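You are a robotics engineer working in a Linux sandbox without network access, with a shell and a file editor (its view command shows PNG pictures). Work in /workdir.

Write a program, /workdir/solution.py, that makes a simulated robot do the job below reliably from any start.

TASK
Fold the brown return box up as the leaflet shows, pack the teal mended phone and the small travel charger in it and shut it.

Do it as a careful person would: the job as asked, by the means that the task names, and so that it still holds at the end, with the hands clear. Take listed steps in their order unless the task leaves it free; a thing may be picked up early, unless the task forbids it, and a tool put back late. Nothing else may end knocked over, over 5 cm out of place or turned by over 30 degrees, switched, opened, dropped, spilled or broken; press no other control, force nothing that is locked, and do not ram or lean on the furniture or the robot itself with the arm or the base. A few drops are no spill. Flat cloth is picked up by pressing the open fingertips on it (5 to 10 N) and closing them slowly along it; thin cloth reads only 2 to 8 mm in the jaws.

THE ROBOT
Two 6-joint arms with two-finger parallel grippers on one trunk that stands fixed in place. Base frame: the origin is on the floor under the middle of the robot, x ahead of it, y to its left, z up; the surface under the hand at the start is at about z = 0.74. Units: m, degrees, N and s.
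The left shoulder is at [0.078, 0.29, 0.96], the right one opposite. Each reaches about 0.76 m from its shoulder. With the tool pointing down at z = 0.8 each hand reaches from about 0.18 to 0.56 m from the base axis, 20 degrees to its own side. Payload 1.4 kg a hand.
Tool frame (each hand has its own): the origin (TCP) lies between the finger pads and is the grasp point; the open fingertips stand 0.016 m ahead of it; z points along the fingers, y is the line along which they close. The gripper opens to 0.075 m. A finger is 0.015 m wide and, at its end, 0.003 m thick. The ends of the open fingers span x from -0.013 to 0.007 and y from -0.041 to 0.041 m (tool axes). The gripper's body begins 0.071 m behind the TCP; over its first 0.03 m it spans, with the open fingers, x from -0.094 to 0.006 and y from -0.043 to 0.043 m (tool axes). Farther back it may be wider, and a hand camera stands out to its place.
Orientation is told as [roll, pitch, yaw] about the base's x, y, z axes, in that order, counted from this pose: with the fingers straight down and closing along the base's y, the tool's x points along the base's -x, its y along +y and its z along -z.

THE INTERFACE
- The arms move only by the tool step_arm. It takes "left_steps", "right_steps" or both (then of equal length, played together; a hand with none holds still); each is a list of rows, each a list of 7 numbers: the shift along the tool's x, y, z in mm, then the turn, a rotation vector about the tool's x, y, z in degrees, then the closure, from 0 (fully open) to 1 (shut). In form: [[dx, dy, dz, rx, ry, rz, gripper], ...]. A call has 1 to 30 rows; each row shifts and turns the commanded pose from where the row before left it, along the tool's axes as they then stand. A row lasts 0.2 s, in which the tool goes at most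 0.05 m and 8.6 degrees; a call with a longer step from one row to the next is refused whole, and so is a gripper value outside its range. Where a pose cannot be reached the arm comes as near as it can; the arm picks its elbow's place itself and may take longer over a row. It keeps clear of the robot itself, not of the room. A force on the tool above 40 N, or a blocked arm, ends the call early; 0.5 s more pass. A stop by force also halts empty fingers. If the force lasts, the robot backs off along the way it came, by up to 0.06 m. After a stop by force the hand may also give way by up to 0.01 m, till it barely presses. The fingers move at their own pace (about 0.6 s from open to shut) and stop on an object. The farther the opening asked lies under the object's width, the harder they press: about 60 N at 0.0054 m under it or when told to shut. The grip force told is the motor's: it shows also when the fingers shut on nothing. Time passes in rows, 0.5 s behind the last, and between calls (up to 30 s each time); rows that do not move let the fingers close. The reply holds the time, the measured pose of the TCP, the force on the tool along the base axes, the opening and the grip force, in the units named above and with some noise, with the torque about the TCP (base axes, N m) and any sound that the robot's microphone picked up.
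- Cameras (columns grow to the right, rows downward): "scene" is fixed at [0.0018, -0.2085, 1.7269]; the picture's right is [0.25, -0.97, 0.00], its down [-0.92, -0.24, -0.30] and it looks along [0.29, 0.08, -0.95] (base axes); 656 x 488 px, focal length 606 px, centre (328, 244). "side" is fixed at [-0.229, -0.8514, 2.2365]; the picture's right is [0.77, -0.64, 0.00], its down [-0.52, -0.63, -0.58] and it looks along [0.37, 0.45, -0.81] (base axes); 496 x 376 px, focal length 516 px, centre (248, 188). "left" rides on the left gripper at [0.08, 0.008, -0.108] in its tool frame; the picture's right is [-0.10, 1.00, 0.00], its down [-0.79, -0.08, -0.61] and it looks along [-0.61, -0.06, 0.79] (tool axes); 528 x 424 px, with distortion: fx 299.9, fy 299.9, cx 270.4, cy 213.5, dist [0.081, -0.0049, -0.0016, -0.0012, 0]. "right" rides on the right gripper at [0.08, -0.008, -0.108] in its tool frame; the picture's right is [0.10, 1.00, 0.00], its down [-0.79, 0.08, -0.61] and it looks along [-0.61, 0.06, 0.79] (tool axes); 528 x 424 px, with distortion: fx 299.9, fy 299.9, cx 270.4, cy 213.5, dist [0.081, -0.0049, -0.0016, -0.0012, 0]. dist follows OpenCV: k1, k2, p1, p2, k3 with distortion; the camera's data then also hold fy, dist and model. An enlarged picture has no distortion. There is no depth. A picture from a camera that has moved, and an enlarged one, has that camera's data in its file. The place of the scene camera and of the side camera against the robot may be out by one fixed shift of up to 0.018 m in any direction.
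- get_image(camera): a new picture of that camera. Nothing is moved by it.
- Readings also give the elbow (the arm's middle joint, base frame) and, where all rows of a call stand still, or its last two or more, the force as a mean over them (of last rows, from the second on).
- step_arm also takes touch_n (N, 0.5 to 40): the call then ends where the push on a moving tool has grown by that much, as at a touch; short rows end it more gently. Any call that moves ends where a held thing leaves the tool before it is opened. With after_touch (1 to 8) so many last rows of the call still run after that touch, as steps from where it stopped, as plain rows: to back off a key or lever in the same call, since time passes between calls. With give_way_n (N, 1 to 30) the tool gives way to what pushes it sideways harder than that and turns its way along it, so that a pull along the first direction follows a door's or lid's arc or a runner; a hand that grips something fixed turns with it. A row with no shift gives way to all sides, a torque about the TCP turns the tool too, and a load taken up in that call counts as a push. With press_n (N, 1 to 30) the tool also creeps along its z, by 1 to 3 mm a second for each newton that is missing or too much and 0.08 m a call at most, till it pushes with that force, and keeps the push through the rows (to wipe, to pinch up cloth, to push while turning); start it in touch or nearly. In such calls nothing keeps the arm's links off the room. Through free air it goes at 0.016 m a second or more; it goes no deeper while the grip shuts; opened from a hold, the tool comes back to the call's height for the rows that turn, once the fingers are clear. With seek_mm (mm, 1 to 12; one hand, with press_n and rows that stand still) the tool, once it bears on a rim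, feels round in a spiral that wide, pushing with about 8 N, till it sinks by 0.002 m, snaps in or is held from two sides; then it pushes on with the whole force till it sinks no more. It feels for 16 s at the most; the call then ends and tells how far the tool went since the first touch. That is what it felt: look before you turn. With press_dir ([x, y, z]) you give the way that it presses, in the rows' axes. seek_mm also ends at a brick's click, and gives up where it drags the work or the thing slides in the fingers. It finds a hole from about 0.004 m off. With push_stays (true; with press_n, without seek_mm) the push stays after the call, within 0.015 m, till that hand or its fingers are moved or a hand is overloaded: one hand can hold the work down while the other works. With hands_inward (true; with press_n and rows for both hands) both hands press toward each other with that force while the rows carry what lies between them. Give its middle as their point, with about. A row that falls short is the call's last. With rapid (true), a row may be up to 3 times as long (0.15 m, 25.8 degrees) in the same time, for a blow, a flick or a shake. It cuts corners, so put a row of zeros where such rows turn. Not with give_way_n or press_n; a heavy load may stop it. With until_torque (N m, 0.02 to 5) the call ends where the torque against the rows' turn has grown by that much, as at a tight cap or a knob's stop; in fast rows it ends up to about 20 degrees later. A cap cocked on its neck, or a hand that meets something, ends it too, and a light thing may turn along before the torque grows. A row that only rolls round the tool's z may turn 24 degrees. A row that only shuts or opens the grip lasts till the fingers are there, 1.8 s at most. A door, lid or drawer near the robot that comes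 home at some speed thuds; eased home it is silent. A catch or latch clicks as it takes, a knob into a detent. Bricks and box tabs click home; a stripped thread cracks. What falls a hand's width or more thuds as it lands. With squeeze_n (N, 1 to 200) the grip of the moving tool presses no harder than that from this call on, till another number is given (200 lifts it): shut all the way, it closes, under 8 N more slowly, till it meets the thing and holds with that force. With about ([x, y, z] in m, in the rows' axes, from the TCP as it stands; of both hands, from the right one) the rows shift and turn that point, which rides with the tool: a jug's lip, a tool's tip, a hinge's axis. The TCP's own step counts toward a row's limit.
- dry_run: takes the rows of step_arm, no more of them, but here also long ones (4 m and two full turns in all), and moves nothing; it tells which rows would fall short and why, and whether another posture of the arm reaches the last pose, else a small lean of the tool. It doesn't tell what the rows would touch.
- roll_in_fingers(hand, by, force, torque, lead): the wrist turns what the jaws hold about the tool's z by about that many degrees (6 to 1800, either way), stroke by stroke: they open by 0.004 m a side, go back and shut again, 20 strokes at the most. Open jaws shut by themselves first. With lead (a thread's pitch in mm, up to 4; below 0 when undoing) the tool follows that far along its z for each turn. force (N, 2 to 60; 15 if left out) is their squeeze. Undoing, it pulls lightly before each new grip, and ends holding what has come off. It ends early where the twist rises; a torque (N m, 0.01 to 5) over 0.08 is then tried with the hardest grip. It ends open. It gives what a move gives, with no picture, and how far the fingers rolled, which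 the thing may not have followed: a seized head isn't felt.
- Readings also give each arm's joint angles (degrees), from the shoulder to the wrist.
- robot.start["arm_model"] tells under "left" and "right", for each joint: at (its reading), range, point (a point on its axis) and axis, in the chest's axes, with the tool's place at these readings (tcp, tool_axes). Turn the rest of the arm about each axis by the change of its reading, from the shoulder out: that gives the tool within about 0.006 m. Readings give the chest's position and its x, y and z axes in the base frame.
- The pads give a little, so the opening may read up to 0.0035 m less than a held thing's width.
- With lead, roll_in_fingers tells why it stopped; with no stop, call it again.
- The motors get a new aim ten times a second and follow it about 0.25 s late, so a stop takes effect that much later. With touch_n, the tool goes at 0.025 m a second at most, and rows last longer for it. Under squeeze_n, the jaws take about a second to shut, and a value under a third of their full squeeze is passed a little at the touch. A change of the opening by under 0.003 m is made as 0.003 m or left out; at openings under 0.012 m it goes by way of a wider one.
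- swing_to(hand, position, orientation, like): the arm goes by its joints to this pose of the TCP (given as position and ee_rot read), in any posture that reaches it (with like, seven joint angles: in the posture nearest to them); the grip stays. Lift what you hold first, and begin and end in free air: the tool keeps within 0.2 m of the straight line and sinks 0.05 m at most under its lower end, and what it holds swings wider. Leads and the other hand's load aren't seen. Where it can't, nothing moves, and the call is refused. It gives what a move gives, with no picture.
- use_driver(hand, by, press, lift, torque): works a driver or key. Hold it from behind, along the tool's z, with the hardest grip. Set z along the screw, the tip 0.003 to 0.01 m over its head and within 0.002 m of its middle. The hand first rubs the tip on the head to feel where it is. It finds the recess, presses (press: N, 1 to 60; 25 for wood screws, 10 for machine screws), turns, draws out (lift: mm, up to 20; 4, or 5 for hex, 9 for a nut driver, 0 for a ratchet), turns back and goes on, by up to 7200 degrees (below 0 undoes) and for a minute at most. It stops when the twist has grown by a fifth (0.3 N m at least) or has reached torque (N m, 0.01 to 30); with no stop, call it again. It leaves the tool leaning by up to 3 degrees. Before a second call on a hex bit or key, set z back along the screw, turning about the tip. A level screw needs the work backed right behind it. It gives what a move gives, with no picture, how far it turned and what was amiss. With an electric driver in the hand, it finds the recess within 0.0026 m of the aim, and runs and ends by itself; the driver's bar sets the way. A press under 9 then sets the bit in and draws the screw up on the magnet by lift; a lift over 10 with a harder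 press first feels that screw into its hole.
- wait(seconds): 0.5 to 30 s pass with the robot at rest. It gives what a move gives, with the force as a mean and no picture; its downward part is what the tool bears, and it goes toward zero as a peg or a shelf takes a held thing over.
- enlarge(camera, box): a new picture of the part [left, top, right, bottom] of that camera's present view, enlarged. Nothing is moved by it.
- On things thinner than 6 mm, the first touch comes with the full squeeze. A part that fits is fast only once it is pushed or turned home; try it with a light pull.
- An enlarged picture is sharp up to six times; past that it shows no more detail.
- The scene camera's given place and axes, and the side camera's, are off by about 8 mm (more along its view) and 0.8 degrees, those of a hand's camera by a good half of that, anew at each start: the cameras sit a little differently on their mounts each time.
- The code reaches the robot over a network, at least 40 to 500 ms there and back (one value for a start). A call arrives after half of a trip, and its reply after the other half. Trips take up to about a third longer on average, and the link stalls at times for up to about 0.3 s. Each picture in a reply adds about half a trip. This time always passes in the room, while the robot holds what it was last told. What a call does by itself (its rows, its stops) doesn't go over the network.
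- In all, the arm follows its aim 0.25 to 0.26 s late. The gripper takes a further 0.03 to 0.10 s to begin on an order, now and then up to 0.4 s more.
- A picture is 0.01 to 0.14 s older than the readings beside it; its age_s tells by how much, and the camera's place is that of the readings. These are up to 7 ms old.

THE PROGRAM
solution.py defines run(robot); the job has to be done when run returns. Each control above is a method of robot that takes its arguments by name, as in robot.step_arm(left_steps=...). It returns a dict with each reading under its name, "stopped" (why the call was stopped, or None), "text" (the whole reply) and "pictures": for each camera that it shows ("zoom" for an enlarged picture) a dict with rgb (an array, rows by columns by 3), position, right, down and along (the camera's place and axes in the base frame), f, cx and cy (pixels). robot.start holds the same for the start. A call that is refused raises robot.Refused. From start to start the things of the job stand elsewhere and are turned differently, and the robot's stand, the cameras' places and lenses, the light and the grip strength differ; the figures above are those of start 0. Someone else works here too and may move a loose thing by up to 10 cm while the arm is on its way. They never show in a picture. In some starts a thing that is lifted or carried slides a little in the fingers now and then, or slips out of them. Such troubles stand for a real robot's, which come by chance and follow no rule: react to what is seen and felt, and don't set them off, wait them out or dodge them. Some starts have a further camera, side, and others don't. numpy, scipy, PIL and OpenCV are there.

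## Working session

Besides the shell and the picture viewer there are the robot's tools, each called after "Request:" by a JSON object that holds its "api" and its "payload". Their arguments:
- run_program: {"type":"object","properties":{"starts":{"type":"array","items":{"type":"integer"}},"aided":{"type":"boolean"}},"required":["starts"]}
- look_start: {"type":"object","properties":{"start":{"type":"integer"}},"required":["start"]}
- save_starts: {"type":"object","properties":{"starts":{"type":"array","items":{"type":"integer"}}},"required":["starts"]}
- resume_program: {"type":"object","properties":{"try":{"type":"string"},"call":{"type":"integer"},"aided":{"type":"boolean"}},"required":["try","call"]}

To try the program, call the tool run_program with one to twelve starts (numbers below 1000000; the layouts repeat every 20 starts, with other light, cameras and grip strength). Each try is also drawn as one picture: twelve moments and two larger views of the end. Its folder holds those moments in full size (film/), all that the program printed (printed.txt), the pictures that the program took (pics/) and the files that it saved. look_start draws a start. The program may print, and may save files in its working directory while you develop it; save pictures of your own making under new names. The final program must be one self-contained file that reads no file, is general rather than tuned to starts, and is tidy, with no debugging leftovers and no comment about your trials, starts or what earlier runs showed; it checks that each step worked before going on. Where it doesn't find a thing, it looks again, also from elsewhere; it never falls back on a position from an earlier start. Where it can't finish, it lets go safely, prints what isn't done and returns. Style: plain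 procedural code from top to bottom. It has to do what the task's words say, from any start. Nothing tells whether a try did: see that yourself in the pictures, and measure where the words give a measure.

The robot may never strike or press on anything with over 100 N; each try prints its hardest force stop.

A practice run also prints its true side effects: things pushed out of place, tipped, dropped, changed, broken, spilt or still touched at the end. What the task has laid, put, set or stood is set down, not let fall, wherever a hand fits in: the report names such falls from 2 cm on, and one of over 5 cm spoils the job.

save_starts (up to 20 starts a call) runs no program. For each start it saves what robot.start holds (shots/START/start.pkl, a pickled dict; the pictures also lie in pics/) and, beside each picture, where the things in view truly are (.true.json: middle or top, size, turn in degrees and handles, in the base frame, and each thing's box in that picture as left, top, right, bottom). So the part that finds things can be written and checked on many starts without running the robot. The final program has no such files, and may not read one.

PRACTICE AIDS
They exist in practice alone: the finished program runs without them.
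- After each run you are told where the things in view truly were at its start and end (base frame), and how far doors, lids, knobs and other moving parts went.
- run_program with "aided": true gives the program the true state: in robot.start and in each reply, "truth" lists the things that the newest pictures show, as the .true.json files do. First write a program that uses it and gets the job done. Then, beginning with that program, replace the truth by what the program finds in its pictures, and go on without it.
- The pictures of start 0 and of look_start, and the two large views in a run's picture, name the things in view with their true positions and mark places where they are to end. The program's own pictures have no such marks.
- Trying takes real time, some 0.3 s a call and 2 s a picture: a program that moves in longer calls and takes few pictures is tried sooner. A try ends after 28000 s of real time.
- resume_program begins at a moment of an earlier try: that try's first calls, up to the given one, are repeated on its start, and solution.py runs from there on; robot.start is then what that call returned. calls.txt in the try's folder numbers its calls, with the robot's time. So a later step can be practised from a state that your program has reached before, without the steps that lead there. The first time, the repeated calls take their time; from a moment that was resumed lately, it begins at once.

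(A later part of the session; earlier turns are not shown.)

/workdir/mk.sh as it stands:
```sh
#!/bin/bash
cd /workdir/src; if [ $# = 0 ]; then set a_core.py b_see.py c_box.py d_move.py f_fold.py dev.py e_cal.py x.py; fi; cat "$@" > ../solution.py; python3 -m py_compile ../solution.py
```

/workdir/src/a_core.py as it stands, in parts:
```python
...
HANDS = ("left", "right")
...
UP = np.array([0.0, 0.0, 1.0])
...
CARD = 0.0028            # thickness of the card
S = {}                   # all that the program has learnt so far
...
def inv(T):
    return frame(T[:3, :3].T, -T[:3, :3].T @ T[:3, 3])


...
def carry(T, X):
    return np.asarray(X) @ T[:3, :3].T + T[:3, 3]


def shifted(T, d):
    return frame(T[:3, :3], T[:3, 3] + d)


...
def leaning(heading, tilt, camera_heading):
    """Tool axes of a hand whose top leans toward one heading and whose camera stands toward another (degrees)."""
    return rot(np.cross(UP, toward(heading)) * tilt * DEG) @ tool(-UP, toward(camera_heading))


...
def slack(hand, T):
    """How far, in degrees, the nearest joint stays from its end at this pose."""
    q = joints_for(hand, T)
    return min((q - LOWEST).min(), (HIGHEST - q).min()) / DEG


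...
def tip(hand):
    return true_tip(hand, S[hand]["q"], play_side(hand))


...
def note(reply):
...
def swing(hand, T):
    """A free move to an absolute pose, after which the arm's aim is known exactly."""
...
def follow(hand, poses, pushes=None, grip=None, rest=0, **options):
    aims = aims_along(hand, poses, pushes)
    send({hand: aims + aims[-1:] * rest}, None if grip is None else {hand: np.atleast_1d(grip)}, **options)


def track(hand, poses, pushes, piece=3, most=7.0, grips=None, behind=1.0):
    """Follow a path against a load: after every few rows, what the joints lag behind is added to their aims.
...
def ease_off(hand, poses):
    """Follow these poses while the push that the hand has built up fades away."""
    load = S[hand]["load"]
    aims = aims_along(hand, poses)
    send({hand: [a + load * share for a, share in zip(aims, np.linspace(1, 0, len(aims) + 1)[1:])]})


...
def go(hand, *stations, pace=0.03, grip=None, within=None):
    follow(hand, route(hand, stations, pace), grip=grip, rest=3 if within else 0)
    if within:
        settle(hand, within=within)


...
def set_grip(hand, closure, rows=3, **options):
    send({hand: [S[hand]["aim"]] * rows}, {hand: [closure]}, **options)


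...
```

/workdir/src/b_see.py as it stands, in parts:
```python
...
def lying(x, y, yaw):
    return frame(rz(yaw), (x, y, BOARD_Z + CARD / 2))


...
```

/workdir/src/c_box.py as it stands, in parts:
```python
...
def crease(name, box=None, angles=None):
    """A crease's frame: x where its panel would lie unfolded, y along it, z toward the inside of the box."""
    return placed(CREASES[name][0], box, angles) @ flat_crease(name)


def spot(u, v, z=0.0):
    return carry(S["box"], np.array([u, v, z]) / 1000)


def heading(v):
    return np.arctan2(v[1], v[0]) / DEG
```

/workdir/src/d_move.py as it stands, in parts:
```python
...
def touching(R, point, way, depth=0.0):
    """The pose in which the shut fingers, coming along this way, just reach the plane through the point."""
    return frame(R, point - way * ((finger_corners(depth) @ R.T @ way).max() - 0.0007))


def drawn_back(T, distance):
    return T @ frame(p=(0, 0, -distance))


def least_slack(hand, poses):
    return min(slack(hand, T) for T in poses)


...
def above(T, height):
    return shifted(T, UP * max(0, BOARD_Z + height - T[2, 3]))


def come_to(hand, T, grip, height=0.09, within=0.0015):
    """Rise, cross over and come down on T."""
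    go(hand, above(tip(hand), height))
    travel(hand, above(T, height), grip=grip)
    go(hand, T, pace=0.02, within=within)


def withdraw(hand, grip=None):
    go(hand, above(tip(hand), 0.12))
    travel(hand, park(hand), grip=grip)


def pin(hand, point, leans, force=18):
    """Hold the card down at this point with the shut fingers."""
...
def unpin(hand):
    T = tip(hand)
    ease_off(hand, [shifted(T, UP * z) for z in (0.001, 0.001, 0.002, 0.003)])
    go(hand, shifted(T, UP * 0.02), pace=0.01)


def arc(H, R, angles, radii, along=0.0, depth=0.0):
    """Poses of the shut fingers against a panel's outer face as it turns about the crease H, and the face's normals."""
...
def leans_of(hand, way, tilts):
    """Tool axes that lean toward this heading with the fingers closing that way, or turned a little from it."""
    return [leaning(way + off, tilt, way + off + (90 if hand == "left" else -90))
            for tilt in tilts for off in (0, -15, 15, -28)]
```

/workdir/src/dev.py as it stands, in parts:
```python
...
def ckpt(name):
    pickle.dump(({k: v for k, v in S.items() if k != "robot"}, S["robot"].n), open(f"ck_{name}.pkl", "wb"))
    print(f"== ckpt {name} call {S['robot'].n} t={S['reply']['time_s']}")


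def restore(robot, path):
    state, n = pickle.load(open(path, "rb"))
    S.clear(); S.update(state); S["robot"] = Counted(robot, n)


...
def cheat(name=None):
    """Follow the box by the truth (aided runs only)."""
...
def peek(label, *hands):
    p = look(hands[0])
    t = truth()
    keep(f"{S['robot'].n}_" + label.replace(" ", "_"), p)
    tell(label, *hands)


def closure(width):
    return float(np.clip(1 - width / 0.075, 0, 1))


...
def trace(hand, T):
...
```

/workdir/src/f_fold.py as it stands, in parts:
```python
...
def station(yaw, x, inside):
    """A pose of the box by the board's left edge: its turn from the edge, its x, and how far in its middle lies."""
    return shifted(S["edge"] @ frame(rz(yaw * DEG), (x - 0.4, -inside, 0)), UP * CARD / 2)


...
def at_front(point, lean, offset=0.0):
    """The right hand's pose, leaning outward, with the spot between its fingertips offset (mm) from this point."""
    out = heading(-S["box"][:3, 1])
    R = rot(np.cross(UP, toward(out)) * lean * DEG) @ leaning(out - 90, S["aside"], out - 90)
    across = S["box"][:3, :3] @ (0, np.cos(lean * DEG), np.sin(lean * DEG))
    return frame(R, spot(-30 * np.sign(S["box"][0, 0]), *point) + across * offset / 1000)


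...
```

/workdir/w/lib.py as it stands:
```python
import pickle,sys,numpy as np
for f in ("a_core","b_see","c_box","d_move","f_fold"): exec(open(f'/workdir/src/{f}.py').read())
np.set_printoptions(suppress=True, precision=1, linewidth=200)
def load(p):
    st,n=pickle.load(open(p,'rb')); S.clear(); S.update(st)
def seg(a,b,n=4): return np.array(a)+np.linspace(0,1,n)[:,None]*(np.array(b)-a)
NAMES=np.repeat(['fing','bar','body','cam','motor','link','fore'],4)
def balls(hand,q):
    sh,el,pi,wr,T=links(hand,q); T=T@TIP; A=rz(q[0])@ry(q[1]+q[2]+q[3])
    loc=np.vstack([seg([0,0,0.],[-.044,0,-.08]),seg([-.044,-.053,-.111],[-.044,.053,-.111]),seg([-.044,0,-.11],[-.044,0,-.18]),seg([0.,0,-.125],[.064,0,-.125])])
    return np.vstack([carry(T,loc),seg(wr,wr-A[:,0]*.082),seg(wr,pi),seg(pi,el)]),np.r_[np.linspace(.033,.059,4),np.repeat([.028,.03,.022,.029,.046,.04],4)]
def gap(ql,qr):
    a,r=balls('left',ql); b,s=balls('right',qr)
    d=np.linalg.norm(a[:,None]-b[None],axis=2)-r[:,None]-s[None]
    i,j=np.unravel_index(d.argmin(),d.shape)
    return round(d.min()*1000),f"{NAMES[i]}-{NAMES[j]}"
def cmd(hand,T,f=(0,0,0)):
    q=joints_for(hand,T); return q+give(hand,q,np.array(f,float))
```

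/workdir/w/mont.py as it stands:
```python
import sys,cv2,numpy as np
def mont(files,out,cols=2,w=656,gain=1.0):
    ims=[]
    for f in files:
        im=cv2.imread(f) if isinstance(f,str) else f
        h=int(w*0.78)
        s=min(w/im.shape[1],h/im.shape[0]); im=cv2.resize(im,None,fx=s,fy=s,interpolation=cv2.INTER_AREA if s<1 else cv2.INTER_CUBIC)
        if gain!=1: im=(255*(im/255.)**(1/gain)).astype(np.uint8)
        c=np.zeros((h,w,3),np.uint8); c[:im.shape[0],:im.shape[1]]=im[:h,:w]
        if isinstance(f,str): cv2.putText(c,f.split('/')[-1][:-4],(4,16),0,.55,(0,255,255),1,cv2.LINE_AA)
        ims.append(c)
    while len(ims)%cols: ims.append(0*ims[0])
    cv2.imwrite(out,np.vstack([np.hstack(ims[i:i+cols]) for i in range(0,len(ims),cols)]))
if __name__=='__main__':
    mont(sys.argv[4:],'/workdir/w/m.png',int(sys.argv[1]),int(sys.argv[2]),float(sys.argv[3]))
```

```bash
cd /workdir; ls runs/051_start6/*.png; python3 w/mont.py 2 700 0.8 runs/051_start6/p_pressed.png runs/051_start6/p_377_tr.png runs/051_start6/p_365_over.png runs/051_start6/p_356_tr.png 2>&1 | tail -1
```

```text
runs/051_start6/film.png
runs/051_start6/p_357_tr.png
runs/051_start6/p_359_tr.png
runs/051_start6/p_366_over.png
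runs/051_start6/p_369_tr.png
runs/051_start6/p_371_tr.png
runs/051_start6/p_373_tr.png
runs/051_start6/p_375_tr.png
runs/051_start6/p_377_tr.png
runs/051_start6/p_pressed.png
AttributeError: 'NoneType' object has no attribute 'shape'
```

```bash
cd /workdir; python3 w/mont.py 2 700 0.8 runs/051_start6/p_pressed.png runs/051_start6/p_377_tr.png runs/051_start6/p_366_over.png runs/051_start6/p_357_tr.png 2>&1 | tail -1
```

```text
(no output)
```

View /workdir/w/m.png

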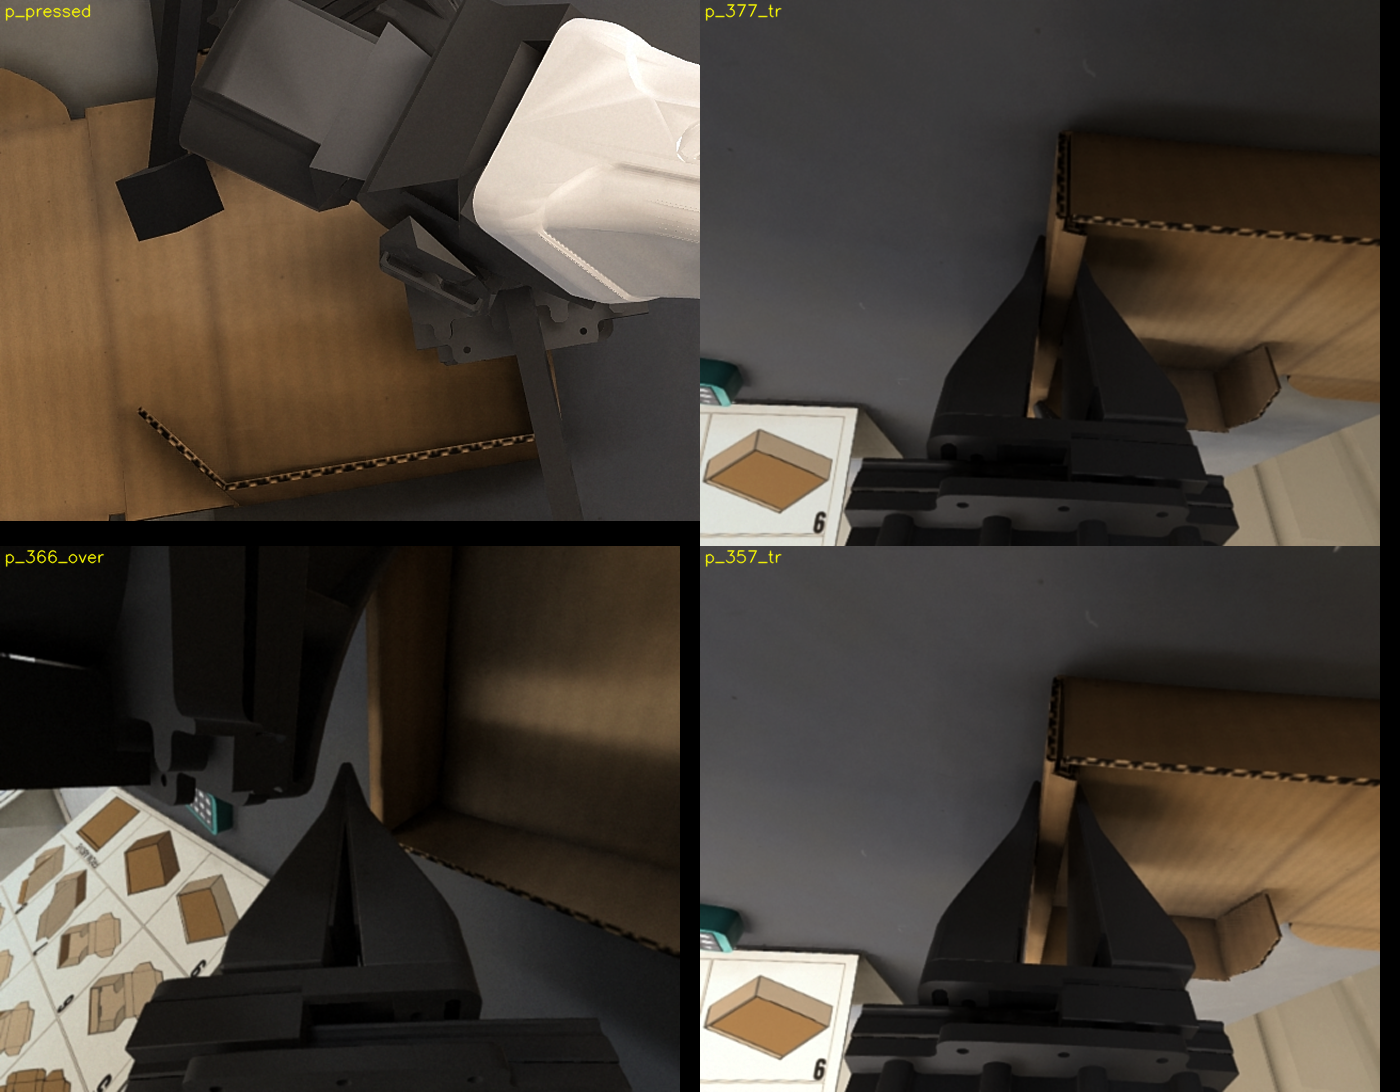

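```bash
cd /workdir; cat > src/x.py <<'EOF'


def extra():
    return [l for l in S["reply"]["text"].splitlines() if not l.startswith(("left", "right", "chest", "time"))]


def run(robot):
    restore(robot, "/workdir/runs/051_start6/ck_pressed.pkl")
    S["watch"] = ["front", "top", "inner", "side"]
    S["trace"] = "right"
    T = tip("right")
    for f in (6, 10, 14, 18):
        follow("right", [T] * 2, [[(-UP * f, None)]] * 2, rest=1)
        print(extra())
        trace("right", T)
    P = S["left"]["goal"]
    for f in (30, 34):
        follow("left", [P] * 2, [[(-UP * f, None)]] * 2, rest=1)
        print(extra())
        trace("left", P)
    ckpt("pressed")
    unpin("left")
    trace("left", P)
    ease_off("right", [tip("right")] * 2)
    trace("right", T)
    set_grip("right", closure(0.02), squeeze_n=200)
    trace("right", T)
EOF
./mk.sh
```

```text
(no output)
```

Request:
{"api": "resume_program", "payload": {"try": "051_start6", "call": 378, "aided": true}}

```text
start 6: the program ran to its end; ended at 521 s after 19 calls; force stops 0; side effects: none; picture: runs/052_start6/film.png
truly, at the start (base frame, m): brown return box middle [0.405, 0.143, 0.747], turned -92.0 degrees; teal mended phone middle [0.484, -0.181, 0.754], turned -107.0 degrees; brown return box inside top [0.407, 0.143, 0.749], turned -92.0 degrees; small travel charger middle [0.29, -0.237, 0.757], turned 96.0 degrees; brown return box left front ear middle [0.327, 0.247, 0.747], turned to -0.0 degrees (shut 90.0, open 0.0); brown return box left side middle [0.409, 0.244, 0.747], turned to -0.0 degrees (shut 90.0, open 0.0); brown return box inner wall middle [0.278, 0.148, 0.747], turned to 0.0 degrees (shut 90.0, open 0.0); brown return box left back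 ear middle [0.489, 0.241, 0.747], turned to 0.0 degrees (shut 90.0, open 0.0); brown return box wall top middle [0.301, 0.147, 0.747], turned to 0.0 degrees (shut 90.0, open 0.0); brown return box front wall middle [0.324, 0.146, 0.747], turned to -0.0 degrees (shut 90.0, open 0.0)
truly, at the end (base frame, m): brown return box middle [0.347, 0.14, 0.748], turned 2.0 degrees; teal mended phone middle [0.484, -0.181, 0.754], turned -107.0 degrees; brown return box inside top [0.347, 0.142, 0.749], turned 2.0 degrees; small travel charger middle [0.29, -0.237, 0.757], turned 96.0 degrees; brown return box left front ear middle [0.291, 0.08, 0.767], turned to 89.5 degrees (shut 90.0, open 0.0); brown return box right front ear middle [0.406, 0.083, 0.767], turned to 89.5 degrees (shut 90.0, open 0.0); brown return box front wall middle [0.349, 0.078, 0.767], turned to 89.2 degrees (shut 90.0, open 0.0); brown return box inner wall middle [0.348, 0.085, 0.768], turned to 90.8 degrees (shut 90.0, open 0.0); brown return box wall top middle [0.349, 0.082, 0.787], turned to 88.1 degrees (shut 90.0, open 0.0); brown return box right side middle [0.429, 0.143, 0.767], turned to 88.9 degrees (shut 90.0, open 0.0); brown return box left side middle [0.265, 0.138, 0.767], turned to 88.9 degrees (shut 90.0, open 0.0); brown return box right back ear middle [0.405, 0.204, 0.767], turned to 78.7 degrees (shut 90.0, open 0.0); brown return box left back ear middle [0.28, 0.211, 0.767], turned to 50.5 degrees (shut 90.0, open 0.0); brown return box back wall middle [0.344, 0.221, 0.747], turned to -0.4 degrees (shut 90.0, open 0.0); brown return box lid middle [0.342, 0.297, 0.746], turned to -0.5 degrees (shut 90.0, open 0.0); brown return box right lid wing middle [0.433, 0.303,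 0.746], turned to 0.1 degrees (shut 90.0, open 0.0)
truly, parts that move: brown return box left front ear turns from 90 (shut) to 0 (open) degrees: -0 at the start, -0 to 89.8 on the way, 89.5 at the end; brown return box left side turns from 90 (shut) to 0 (open) degrees: -0 at the start, -0 to 88.9 on the way, 88.9 at the end; brown return box inner wall turns from 90 (shut) to 0 (open) degrees: 0 at the start, 0 to 109.8 on the way, 90.8 at the end; brown return box left back ear turns from 90 (shut) to 0 (open) degrees: 0 at the start, 0 to 50.5 on the way, 50.5 at the end; brown return box wall top turns from 90 (shut) to 0 (open) degrees: 0 at the start, 0 to 89.3 on the way, 88.1 at the end; brown return box front wall turns from 90 (shut) to 0 (open) degrees: -0 at the start, -0 to 90.5 on the way, 89.2 at the end; brown return box right front ear turns from 90 (shut) to 0 (open) degrees: 89.7 at the start, 89.5 to 89.8 on the way, 89.5 at the end; brown return box left lid wing turns from 90 (shut) to 0 (open) degrees: 1.3 at the start, 1.3 to 1.3 on the way, 1.3 at the end
['heard: click, click']
['heard: click, click']
w9 [-33.3 -62.5   6. ] [-0.5  0.3 -0.7] F [-0.5  0.5  4.5] Lfront ear 90, Rfront ear 90, inner 100, front 90, top 80, Rside 88, Lside 88
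[]
w9 [-33.1 -62.3   5.9] [-0.3  0.4 -0.7] F [1.1 1.4 7.9] Lfront ear 90, Rfront ear 90, inner 99, front 90, top 82, Rside 88, Lside 88
[]
w9 [-32.8 -63.6   5.2] [ 0.  -0.9 -1.5] F [ 1.5  0.8 12.2] Lfront ear 90, Rfront ear 90, inner 98, front 90, top 83, Rside 89, Lside 89
[]
w9 [-33.3 -64.2   4.2] [-0.4 -1.4 -2.4] F [-0.8  0.1 11.7] Lfront ear 90, Rfront ear 90, inner 96, front 90, top 85, Rside 89, Lside 89
[]
w0 [ 49.7 -59.6  34.5] [ -2.3   3.4 -10.4] F [ 0.2 -1.7 27.8] Lfront ear 90, Rfront ear 90, inner 94, front 90, top 86, Rside 89, Lside 89
[]
w0 [ 51.5 -59.6  34.9] [ -0.5   3.4 -10. ] F [-2.1 -1.6 32.8] Lfront ear 90, Rfront ear 90, inner 92, front 90, top 89, Rside 89, Lside 89
== ckpt pressed call 390 t=514.8
w0 [ 46.6 -59.4  42.2] [-5.4  3.6 -2.8] F [ 2.5 -1.5 -1. ] Lfront ear 90, Rfront ear 90, inner 92, front 90, top 89, Rside 89, Lside 89
w9 [-33.  -62.9   1.9] [-0.2 -0.2 -4.8] F [ 0.2  0.7 -1.2] Lfront ear 90, Rfront ear 90, inner 92, front 90, top 89, Rside 89, Lside 89
w20 [-32.7 -63.    2.2] [ 0.1 -0.3 -4.5] F [ 1.7  2.3 -0.8] Lfront ear 90, Rfront ear 90, front 89, inner 91, top 88, Rside 89, Lside 89
```

```bash
cd /workdir; ls runs/ | head -60 | tr '\n' ' '; ls runs/00[0-3]*/ runs/00[0-3]*/pics | head -60
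```

```text
002_start4 003_start4 004_start0 004_start15 004_start6 005_start4 006_start6 007_start6 008_start6 009_start6 010_start6 011_start6 012_start6 013_start6 014_start6 015_start6 016_start6 017_start6 018_start6 019_start6 020_start6 021_start6 022_start6 023_start6 024_start10 024_start13 024_start2 024_start6 025_start6 026_start6 027_start6 028_start6 029_start6 030_start6 031_start6 032_start6 033_start6 034_start6 035_start6 036_start6 037_start6 038_start6 039_start6 040_start6 041_start6 042_start6 043_start6 044_start6 045_start6 046_start6 047_start6 048_start6 049_start6 050_start6 051_start6 052_start6 runs/002_start4/:
a.pkl
a_zoom.png
b.pkl
b1.pkl
b1_zoom.png
b2.pkl
b2_zoom.png
b_zoom.png
calls.txt
film
film.png
l0.pkl
l0_zoom.png
l1.pkl
l1_zoom.png
l2.pkl
l2_zoom.png
l3.pkl
l3_zoom.png
l4.pkl
l4_zoom.png
l5.pkl
l5_zoom.png
pics
printed.txt
solution.py

runs/002_start4/pics:
000_left.json
000_left.png
000_right.json
000_right.png
000_scene.json
000_scene.png
000_side.json
000_side.png
001_zoom.json
001_zoom.png
002_zoom.json
002_zoom.png
003_zoom.json
003_zoom.png
004_zoom.json
004_zoom.png
005_zoom.json
005_zoom.png
006_zoom.json
006_zoom.png
007_zoom.json
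007_zoom.png
008_zoom.json
008_zoom.png
009_zoom.json
009_zoom.png
010_zoom.json
010_zoom.png

runs/003_start4/:
calls.txt
```

```bash
cd /workdir; python3 w/mont.py 2 700 1.0 runs/002_start4/l0_zoom.png runs/002_start4/l1_zoom.png runs/002_start4/l2_zoom.png runs/002_start4/l3_zoom.png runs/002_start4/l4_zoom.png runs/002_start4/l5_zoom.png
```

```text
(no output)
```

View /workdir/w/m.png

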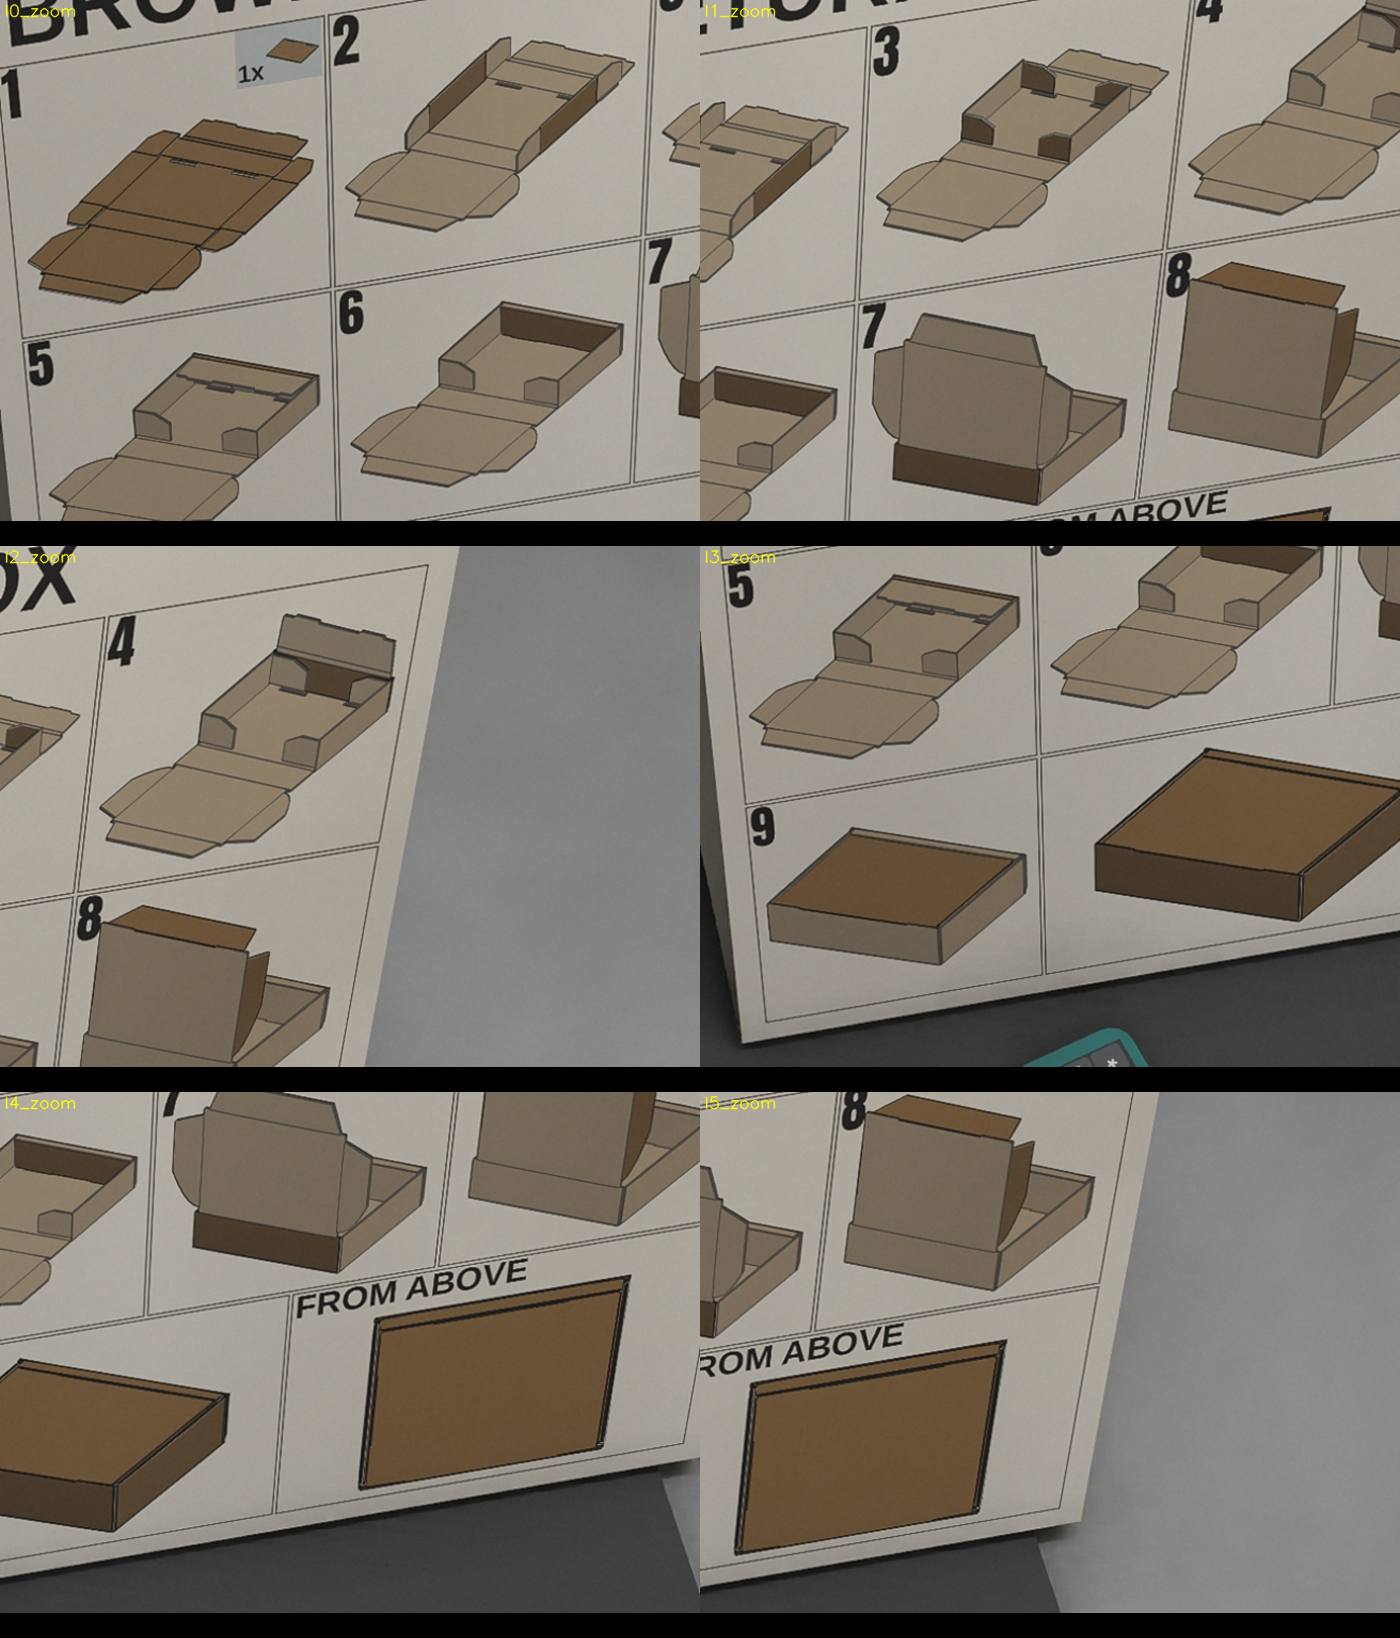

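```bash
cd /workdir; cat > src/x.py <<'EOF'


def extra():
    return [l for l in S["reply"]["text"].splitlines() if not l.startswith(("left", "right", "chest", "time"))]


def fold_over(hand, name, R, radius, peak, along=0.0, force=6):
    angles = np.r_[np.arange(10, peak, 5), peak, peak]
    H = crease(name)
    poses, normals = arc(H, R, angles, radius, along)
    pushes = [[(n * force - H[:3, 0] * np.interp(a, (20, 50), (1.5, 0)), None)] for a, n in zip(angles, normals)]
    track(hand, poses, pushes)
    peek(name + " peak", hand)
    ease_off(hand, poses[-5:15:-1])
    go(hand, drawn_back(tip(hand), 0.05), pace=0.008)
    peek("done", hand)


def run(robot):
    restore(robot, "/workdir/runs/052_start6/ck_pressed.pkl")
    S["robot"].n = 397
    note(robot.start)
    for h in HANDS: swing(h, above(tip(h), 0.1)) 
    for h in HANDS: withdraw(h)
    cheat("locked")
    ckpt("locked")
    print(S["edge"][:3, 3], inv(S["box"]) @ S["edge"])
    goal = station(0, 0.36, 0.2)
    S["aside"] = 15
    hold = at_front((-58.1, 20), 0)
    come_to("right", hold, closure(0.03))
    set_grip("right", 1.0, rows=5, squeeze_n=30)
    D = goal @ inv(S["box"])
    go("right", D @ hold, pace=0.01, within=0.002)
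    set_grip("right", closure(0.03), rows=3, squeeze_n=200)
    withdraw("right")
    cheat("moved")
    name = "flap"
    H = crease(name)
    out = heading(H[:3, 0])
    pin("right", carry(H, (-0.075, 0, CARD / 2)), leans_of("right", out + 180, (40, 48, 30)))
    R = leaning(out, 50, out + 90)
    table = [touching(R, carry(H, (r, 0, -CARD / 2 - 0.006)), -UP) for r in (0.046, 0.040, 0.034, 0.029, 0.025, 0.023)]
    come_to("left", shifted(table[0], UP * 0.004), 1.0)
    follow("left", [shifted(table[0], UP * 0.001)] + table, [[(-UP * 0.5 - H[:3, 0] * f, None)] for f in (0, 0, 0.5, 1, 1, 2, 2)], rest=1)
    peek("under", "left")
    ckpt("under")
    S["trace"] = "left"; S["watch"] = ["flap", "lid", "back wall"]
    fold_over("left", name, R, 0.023, 178)
    unpin("right")
    for hand in HANDS:
        withdraw(hand)
    cheat("flap")
    ckpt("flap")
EOF
./mk.sh; tail -3 runs/052_start6/calls.txt
```

```text
395 518.9 s get_image
396 520.4 s step_arm
397 520.5 s get_image
```

Request:
{"api": "resume_program", "payload": {"try": "052_start6", "call": 397, "aided": true}}

```text
start 6: the program crashed; ended at 521 s after 1 calls; force stops 0; side effects: none; picture: runs/053_start6/film.png
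truly, at the start (base frame, m): brown return box middle [0.405, 0.143, 0.747], turned -92.0 degrees; teal mended phone middle [0.484, -0.181, 0.754], turned -107.0 degrees; brown return box inside top [0.407, 0.143, 0.749], turned -92.0 degrees; small travel charger middle [0.29, -0.237, 0.757], turned 96.0 degrees; brown return box left front ear middle [0.327, 0.247, 0.747], turned to -0.0 degrees (shut 90.0, open 0.0); brown return box left side middle [0.409, 0.244, 0.747], turned to -0.0 degrees (shut 90.0, open 0.0); brown return box inner wall middle [0.278, 0.148, 0.747], turned to 0.0 degrees (shut 90.0, open 0.0); brown return box left back ear middle [0.489, 0.241, 0.747], turned to 0.0 degrees (shut 90.0, open 0.0); brown return box wall top middle [0.301, 0.147, 0.747], turned to 0.0 degrees (shut 90.0, open 0.0); brown return box front wall middle [0.324, 0.146, 0.747], turned to -0.0 degrees (shut 90.0, open 0.0)
truly, at the end (base frame, m): brown return box middle [0.347, 0.14, 0.748], turned 2.0 degrees; teal mended phone middle [0.484, -0.181, 0.754], turned -107.0 degrees; brown return box inside top [0.347, 0.142, 0.749], turned 2.0 degrees; small travel charger middle [0.29, -0.237, 0.757], turned 96.0 degrees; brown return box left front ear middle [0.291, 0.08, 0.767], turned to 89.5 degrees (shut 90.0, open 0.0); brown return box right front ear middle [0.406, 0.083, 0.767], turned to 89.5 degrees (shut 90.0, open 0.0); brown return box front wall middle [0.349, 0.078, 0.767], turned to 89.2 degrees (shut 90.0, open 0.0); brown return box inner wall middle [0.348, 0.085, 0.768], turned to 90.8 degrees (shut 90.0, open 0.0); brown return box wall top middle [0.349, 0.082, 0.787], turned to 88.1 degrees (shut 90.0, open 0.0); brown return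 box right side middle [0.429, 0.143, 0.767], turned to 88.9 degrees (shut 90.0, open 0.0); brown return box left side middle [0.265, 0.138, 0.767], turned to 88.9 degrees (shut 90.0, open 0.0); brown return box right back ear middle [0.405, 0.204, 0.767], turned to 78.7 degrees (shut 90.0, open 0.0); brown return box left back ear middle [0.28, 0.211, 0.767], turned to 50.5 degrees (shut 90.0, open 0.0); brown return box back wall middle [0.344, 0.221, 0.747], turned to -0.4 degrees (shut 90.0, open 0.0); brown return box lid middle [0.342, 0.297, 0.746], turned to -0.5 degrees (shut 90.0, open 0.0); brown return box right lid wing middle [0.433, 0.303, 0.746], turned to 0.1 degrees (shut 90.0, open 0.0)
truly, parts that move: brown return box left front ear turns from 90 (shut) to 0 (open) degrees: -0 at the start, -0 to 89.8 on the way, 89.5 at the end; brown return box left side turns from 90 (shut) to 0 (open) degrees: -0 at the start, -0 to 88.9 on the way, 88.9 at the end; brown return box inner wall turns from 90 (shut) to 0 (open) degrees: 0 at the start, 0 to 102.3 on the way, 90.8 at the end; brown return box left back ear turns from 90 (shut) to 0 (open) degrees: 0 at the start, 0 to 50.5 on the way, 50.5 at the end; brown return box wall top turns from 90 (shut) to 0 (open) degrees: 0 at the start, 0 to 89.3 on the way, 88.1 at the end; brown return box front wall turns from 90 (shut) to 0 (open) degrees: -0 at the start, -0 to 90.5 on the way, 89.2 at the end; brown return box right front ear turns from 90 (shut) to 0 (open) degrees: 89.6 at the start, 89.5 to 89.8 on the way, 89.5 at the end; brown return box right side turns from 90 (shut) to 0 (open) degrees: 88.3 at the start, 88.3 to 88.9 on the way, 88.9 at the end
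Traceback (most recent call last):
  File "solution.py", line 1315, in run
    for h in HANDS: swing(h, above(tip(h), 0.1))
                    ~~~~~^^^^^^^^^^^^^^^^^^^^^^^
  File "solution.py", line 204, in swing
    note(S["robot"].swing_to(hand=hand, position=pose[:3, 3].tolist(), orientation=angles.tolist()))
         ~~~~~~~~~~~~~~~~~~~^^^^^^^^^^^^^^^^^^^^^^^^^^^^^^^^^^^^^^^^^^^^^^^^^^^^^^^^^^^^^^^^^^^^^^^
  File "solution.py", line 1160, in call
    self.last = getattr(self.robot, name)(**kw)
                ~~~~~~~~~~~~~~~~~~~~~~~~~^^^^^^
Refused: it found no way there; nothing moved
```

```bash
cd /workdir; python3 - <<'EOF'
s=open('src/x.py').read()
s=s.replace('''    S["robot"].n = 397
    note(robot.start)
    for h in HANDS: swing(h, above(tip(h), 0.1)) 
''','''    unpin("left")
    ease_off("right", [tip("right")] * 2)
    set_grip("right", closure(0.025), squeeze_n=200)
''')
open('src/x.py','w').write(s)
EOF
./mk.sh
```

```text
(no output)
```

Request:
{"api": "resume_program", "payload": {"try": "052_start6", "call": 390, "aided": true}}

```text
start 6: the program ran to its end; ended at 612 s after 70 calls; force stops 0; side effects: none; picture: runs/054_start6/film.png
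truly, at the start (base frame, m): brown return box middle [0.405, 0.143, 0.747], turned -92.0 degrees; teal mended phone middle [0.484, -0.181, 0.754], turned -107.0 degrees; brown return box inside top [0.407, 0.143, 0.749], turned -92.0 degrees; small travel charger middle [0.29, -0.237, 0.757], turned 96.0 degrees; brown return box left front ear middle [0.327, 0.247, 0.747], turned to -0.0 degrees (shut 90.0, open 0.0); brown return box left side middle [0.409, 0.244, 0.747], turned to -0.0 degrees (shut 90.0, open 0.0); brown return box inner wall middle [0.278, 0.148, 0.747], turned to 0.0 degrees (shut 90.0, open 0.0); brown return box left back ear middle [0.489, 0.241, 0.747], turned to 0.0 degrees (shut 90.0, open 0.0); brown return box wall top middle [0.301, 0.147, 0.747], turned to 0.0 degrees (shut 90.0, open 0.0); brown return box front wall middle [0.324, 0.146, 0.747], turned to -0.0 degrees (shut 90.0, open 0.0)
truly, at the end (base frame, m): brown return box middle [0.365, 0.013, 0.747], turned 3.0 degrees; teal mended phone middle [0.484, -0.181, 0.754], turned -107.0 degrees; brown return box inside top [0.365, 0.014, 0.749], turned 3.0 degrees; small travel charger middle [0.29, -0.237, 0.757], turned 96.0 degrees; brown return box lid flap middle [0.355, 0.225, 0.763], turned to 95.7 degrees (shut 90.0, open 0.0); brown return box left lid wing middle [0.267, 0.168, 0.748], turned to 1.3 degrees (shut 90.0, open 0.0); brown return box lid middle [0.358, 0.17, 0.747], turned to 0.0 degrees (shut 90.0, open 0.0); brown return box right lid wing middle [0.449, 0.176, 0.748], turned to 0.1 degrees (shut 90.0, open 0.0); brown return box left back ear middle [0.297, 0.082, 0.767], turned to 50.5 degrees (shut 90.0, open 0.0)
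truly, parts that move: brown return box left front ear turns from 90 (shut) to 0 (open) degrees: -0 at the start, -0 to 89.8 on the way, 89.5 at the end; brown return box left side turns from 90 (shut) to 0 (open) degrees: -0 at the start, -0 to 88.9 on the way, 88.9 at the end; brown return box inner wall turns from 90 (shut) to 0 (open) degrees: 0 at the start, 0 to 102.3 on the way, 92.1 at the end; brown return box left back ear turns from 90 (shut) to 0 (open) degrees: 0 at the start, 0 to 50.5 on the way, 50.5 at the end; brown return box wall top turns from 90 (shut) to 0 (open) degrees: 0 at the start, 0 to 89.3 on the way, 86.8 at the end; brown return box front wall turns from 90 (shut) to 0 (open) degrees: -0 at the start, -0 to 90.5 on the way, 89.2 at the end; brown return box right front ear turns from 90 (shut) to 0 (open) degrees: 89.6 at the start, 89.5 to 89.8 on the way, 89.5 at the end; brown return box right side turns from 90 (shut) to 0 (open) degrees: 88.3 at the start, 88.3 to 88.9 on the way, 88.9 at the end
locked box [0.347, 0.14, 0.748] 2.0 tilt 0 | Lwing 1, Lback ear 50, Rback ear 79, Lside 89, Rside 89, Lfront ear 90, top 88, inner 91 
== ckpt locked call 399 t=529.9
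[0.4 0.2 0.7] [[ 1.  -0.   0.   0. ]
 [ 0.   1.   0.   0.1]
 [ 0.   0.   1.  -0. ]
 [ 0.   0.   0.   1. ]]
moved box [0.364, 0.013, 0.748] 2.0 tilt 0 | Lwing 1, Lback ear 50 
under ltip [  0.8 242.   -7.3] w 0.0 F [2.  8.7 4.2] box [0.364, 0.014, 0.747] 2.0 tilt 0 | Lback ear 50, Rback ear 79, Lwing 1, Rside 89, Lside 89, inner 92, top 87, front 89 
== ckpt under call 425 t=575.0
w0 [  0.5 240.6   1.5] [ 0.5  4.4 -3.6] F [ 0.5  8.2 -4.6] flap 14
w0 [  0.5 236.8  10.5] [ 0.5  2.6 -0.3] F [ 1.2  8.3 -2.7] flap 32
w0 [ -2.3 226.1  15.6] [-2.3 -4.6 -0.1] F [ 2.4  6.  -3.4] flap 56
w0 [ -2.6 223.8  16.5] [-2.6 -2.1 -3.1] F [ 1.9  6.3 -2.8] flap 62
w0 [ -2.3 218.2  18.8] [-2.3 -1.8 -3.4] F [ 2.2  6.2 -2.1] flap 78
w0 [ -2.7 210.8  22.7] [-2.7 -2.8 -0.4] F [1. 5. 0.] flap 99
w0 [ -0.7 205.5  22.6] [-0.7 -1.6  0.5] F [ 1.4  3.7 -0.2] flap 109
w0 [  2.7 202.2  19.9] [2.7 1.1 0.5] F [0.3 4.3 2.3] flap 119
w0 [  3.  194.7  15. ] [ 3.  -2.  -0.6] F [-0.   2.1  4.6] flap 141
w0 [  2.8 192.3   9.5] [ 2.8 -1.2 -1.7] F [1.9 0.3 5.3] flap 156
w0 [  1.  192.2   3.1] [ 1.   0.8 -3. ] F [ 1.8 -0.6  4.4] flap 172
w0 [  1.  192.5   2.6] [ 1.   1.8 -0.6] F [2.  3.6 8.8] flap 172
flap peak ltip [  1.  192.5   2.6] w 0.0 F [1.9 3.7 8.8] box [0.365, 0.013, 0.747] 3.0 tilt 0 | flap 172, Lback ear 50, Rback ear 79, Lwing 1, Rside 89, Lside 89, inner 92, top 87, front 89 
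done ltip [ -3.3 256.5  36.8] w 0.0 F [ 0.2 -0.9 -1.1] box [0.365, 0.013, 0.747] 3.0 tilt 0 | flap 96, Lback ear 50, Rback ear 79, Lwing 1, Rside 89, Lside 89, inner 92, top 87, front 89 
flap box [0.365, 0.013, 0.747] 3.0 tilt 0 | flap 96, Lwing 1, Lback ear 50 
== ckpt flap call 460 t=611.3
```

```bash
cd /workdir; cat > w/t22.py <<'EOF'
exec(open('/workdir/w/lib.py').read())
load('runs/054_start6/ck_locked.pkl')
for k in ("back","lid","flap","left wing","right wing"): S["angles"][k]=0
for bx,by in ((0.35,-0.04),(0.35,0.1),(0.39,0.04),(0.32,0.04)):
  S["box"]=lying(bx,by,0)
  print("box",bx,by)
  for name,heads in (("right wing",(30,45,60,75)),("left wing",(105,120,135,150,165))):
    H=crease(name); sense=np.sign(H[1,1])
    for hd in heads:
      row=[]
      for cam in (90,60,30):
        R=leaning(hd,50,hd+cam)
        poses,_=arc(H,R,[0,60,120,175],0.023,sense*0.02)
        u=-40 if name=="right wing" else 40
        P=touching(leaning(270,30,180),spot(u,145,1.4),-UP)
        g=min(gap(cmd('left',T),cmd('right',P,(0,0,-18)))[0] for T in poses)
        row.append(f"cam+{cam}: {least_slack('left',poses):.0f} g{g} r{slack('right',P):.0f}")
      print("  ",name,hd," | ".join(row))
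EOF
python3 w/t22.py
```

```text
box 0.35 -0.04
   right wing 30 cam+90: -30 g35 r61 | cam+60: -32 g26 r61 | cam+30: -33 g21 r61
   right wing 45 cam+90: -24 g54 r61 | cam+60: -26 g39 r61 | cam+30: -21 g30 r61
   right wing 60 cam+90: -6 g54 r61 | cam+60: 1 g50 r61 | cam+30: 7 g38 r61
   right wing 75 cam+90: 25 g54 r61 | cam+60: 27 g53 r61 | cam+30: 30 g44 r61
   left wing 105 cam+90: 5 g74 r53 | cam+60: 4 g75 r53 | cam+30: -0 g76 r53
   left wing 120 cam+90: -6 g73 r53 | cam+60: -7 g74 r53 | cam+30: -9 g75 r53
   left wing 135 cam+90: -15 g73 r53 | cam+60: -14 g73 r53 | cam+30: -15 g74 r53
   left wing 150 cam+90: -45 g73 r53 | cam+60: -24 g73 r53 | cam+30: -16 g74 r53
   left wing 165 cam+90: -31 g73 r53 | cam+60: -18 g73 r53 | cam+30: -14 g74 r53
box 0.35 0.1
   right wing 30 cam+90: -36 g30 r30 | cam+60: -37 g25 r30 | cam+30: -38 g22 r30
   right wing 45 cam+90: -32 g43 r30 | cam+60: -33 g35 r30 | cam+30: -32 g30 r30
   right wing 60 cam+90: -27 g47 r30 | cam+60: -20 g43 r30 | cam+30: -10 g35 r30
   right wing 75 cam+90: -0 g47 r30 | cam+60: 3 g47 r30 | cam+30: 7 g39 r30
   left wing 105 cam+90: 27 g91 r-8 | cam+60: 23 g92 r-8 | cam+30: 18 g93 r-8
   left wing 120 cam+90: 16 g91 r-8 | cam+60: 12 g92 r-8 | cam+30: 7 g92 r-8
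   left wing 135 cam+90: 4 g91 r-8 | cam+60: 0 g91 r-8 | cam+30: -5 g92 r-8
   left wing 150 cam+90: -9 g91 r-8 | cam+60: -12 g91 r-8 | cam+30: -16 g92 r-8
   left wing 165 cam+90: -21 g91 r-8 | cam+60: -22 g91 r-8 | cam+30: -38 g91 r-8
box 0.39 0.04
   right wing 30 cam+90: -34 g14 r42 | cam+60: -36 g10 r42 | cam+30: -37 g16 r42
   right wing 45 cam+90: -30 g33 r42 | cam+60: -31 g29 r42 | cam+30: -33 g29 r42
   right wing 60 cam+90: -23 g48 r42 | cam+60: -24 g44 r42 | cam+30: -25 g37 r42
   right wing 75 cam+90: -11 g52 r42 | cam+60: 1 g49 r42 | cam+30: 8 g41 r42
   left wing 105 cam+90: 24 g82 r-8 | cam+60: 21 g82 r-8 | cam+30: 16 g82 r-8
   left wing 120 cam+90: 10 g82 r-8 | cam+60: 8 g82 r-8 | cam+30: 4 g82 r-8
   left wing 135 cam+90: -2 g82 r-8 | cam+60: -4 g81 r-8 | cam+30: -6 g82 r-8
   left wing 150 cam+90: -12 g82 r-8 | cam+60: -12 g82 r-8 | cam+30: -14 g81 r-8
   left wing 165 cam+90: -40 g82 r-8 | cam+60: -22 g82 r-8 | cam+30: -17 g82 r-8
box 0.32 0.04
   right wing 30 cam+90: -33 g45 r52 | cam+60: -33 g28 r52 | cam+30: -20 g23 r52
   right wing 45 cam+90: -27 g54 r52 | cam+60: -14 g40 r52 | cam+30: -9 g31 r52
   right wing 60 cam+90: -1 g57 r52 | cam+60: 2 g49 r52 | cam+30: 5 g39 r52
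   right wing 75 cam+90: 18 g57 r52 | cam+60: 20 g55 r52 | cam+30: 23 g44 r52
   left wing 105 cam+90: 10 g85 r39 | cam+60: 6 g85 r39 | cam+30: 1 g86 r39
   left wing 120 cam+90: -2 g85 r39 | cam+60: -5 g85 r39 | cam+30: -10 g85 r39
   left wing 135 cam+90: -14 g85 r39 | cam+60: -17 g85 r39 | cam+30: -21 g85 r39
   left wing 150 cam+90: -55 g86 r39 | cam+60: -81 g85 r39 | cam+30: -187 g86 r39
   left wing 165 cam+90: -189 g86 r39 | cam+60: -178 g86 r39 | cam+30: -172 g86 r39
```

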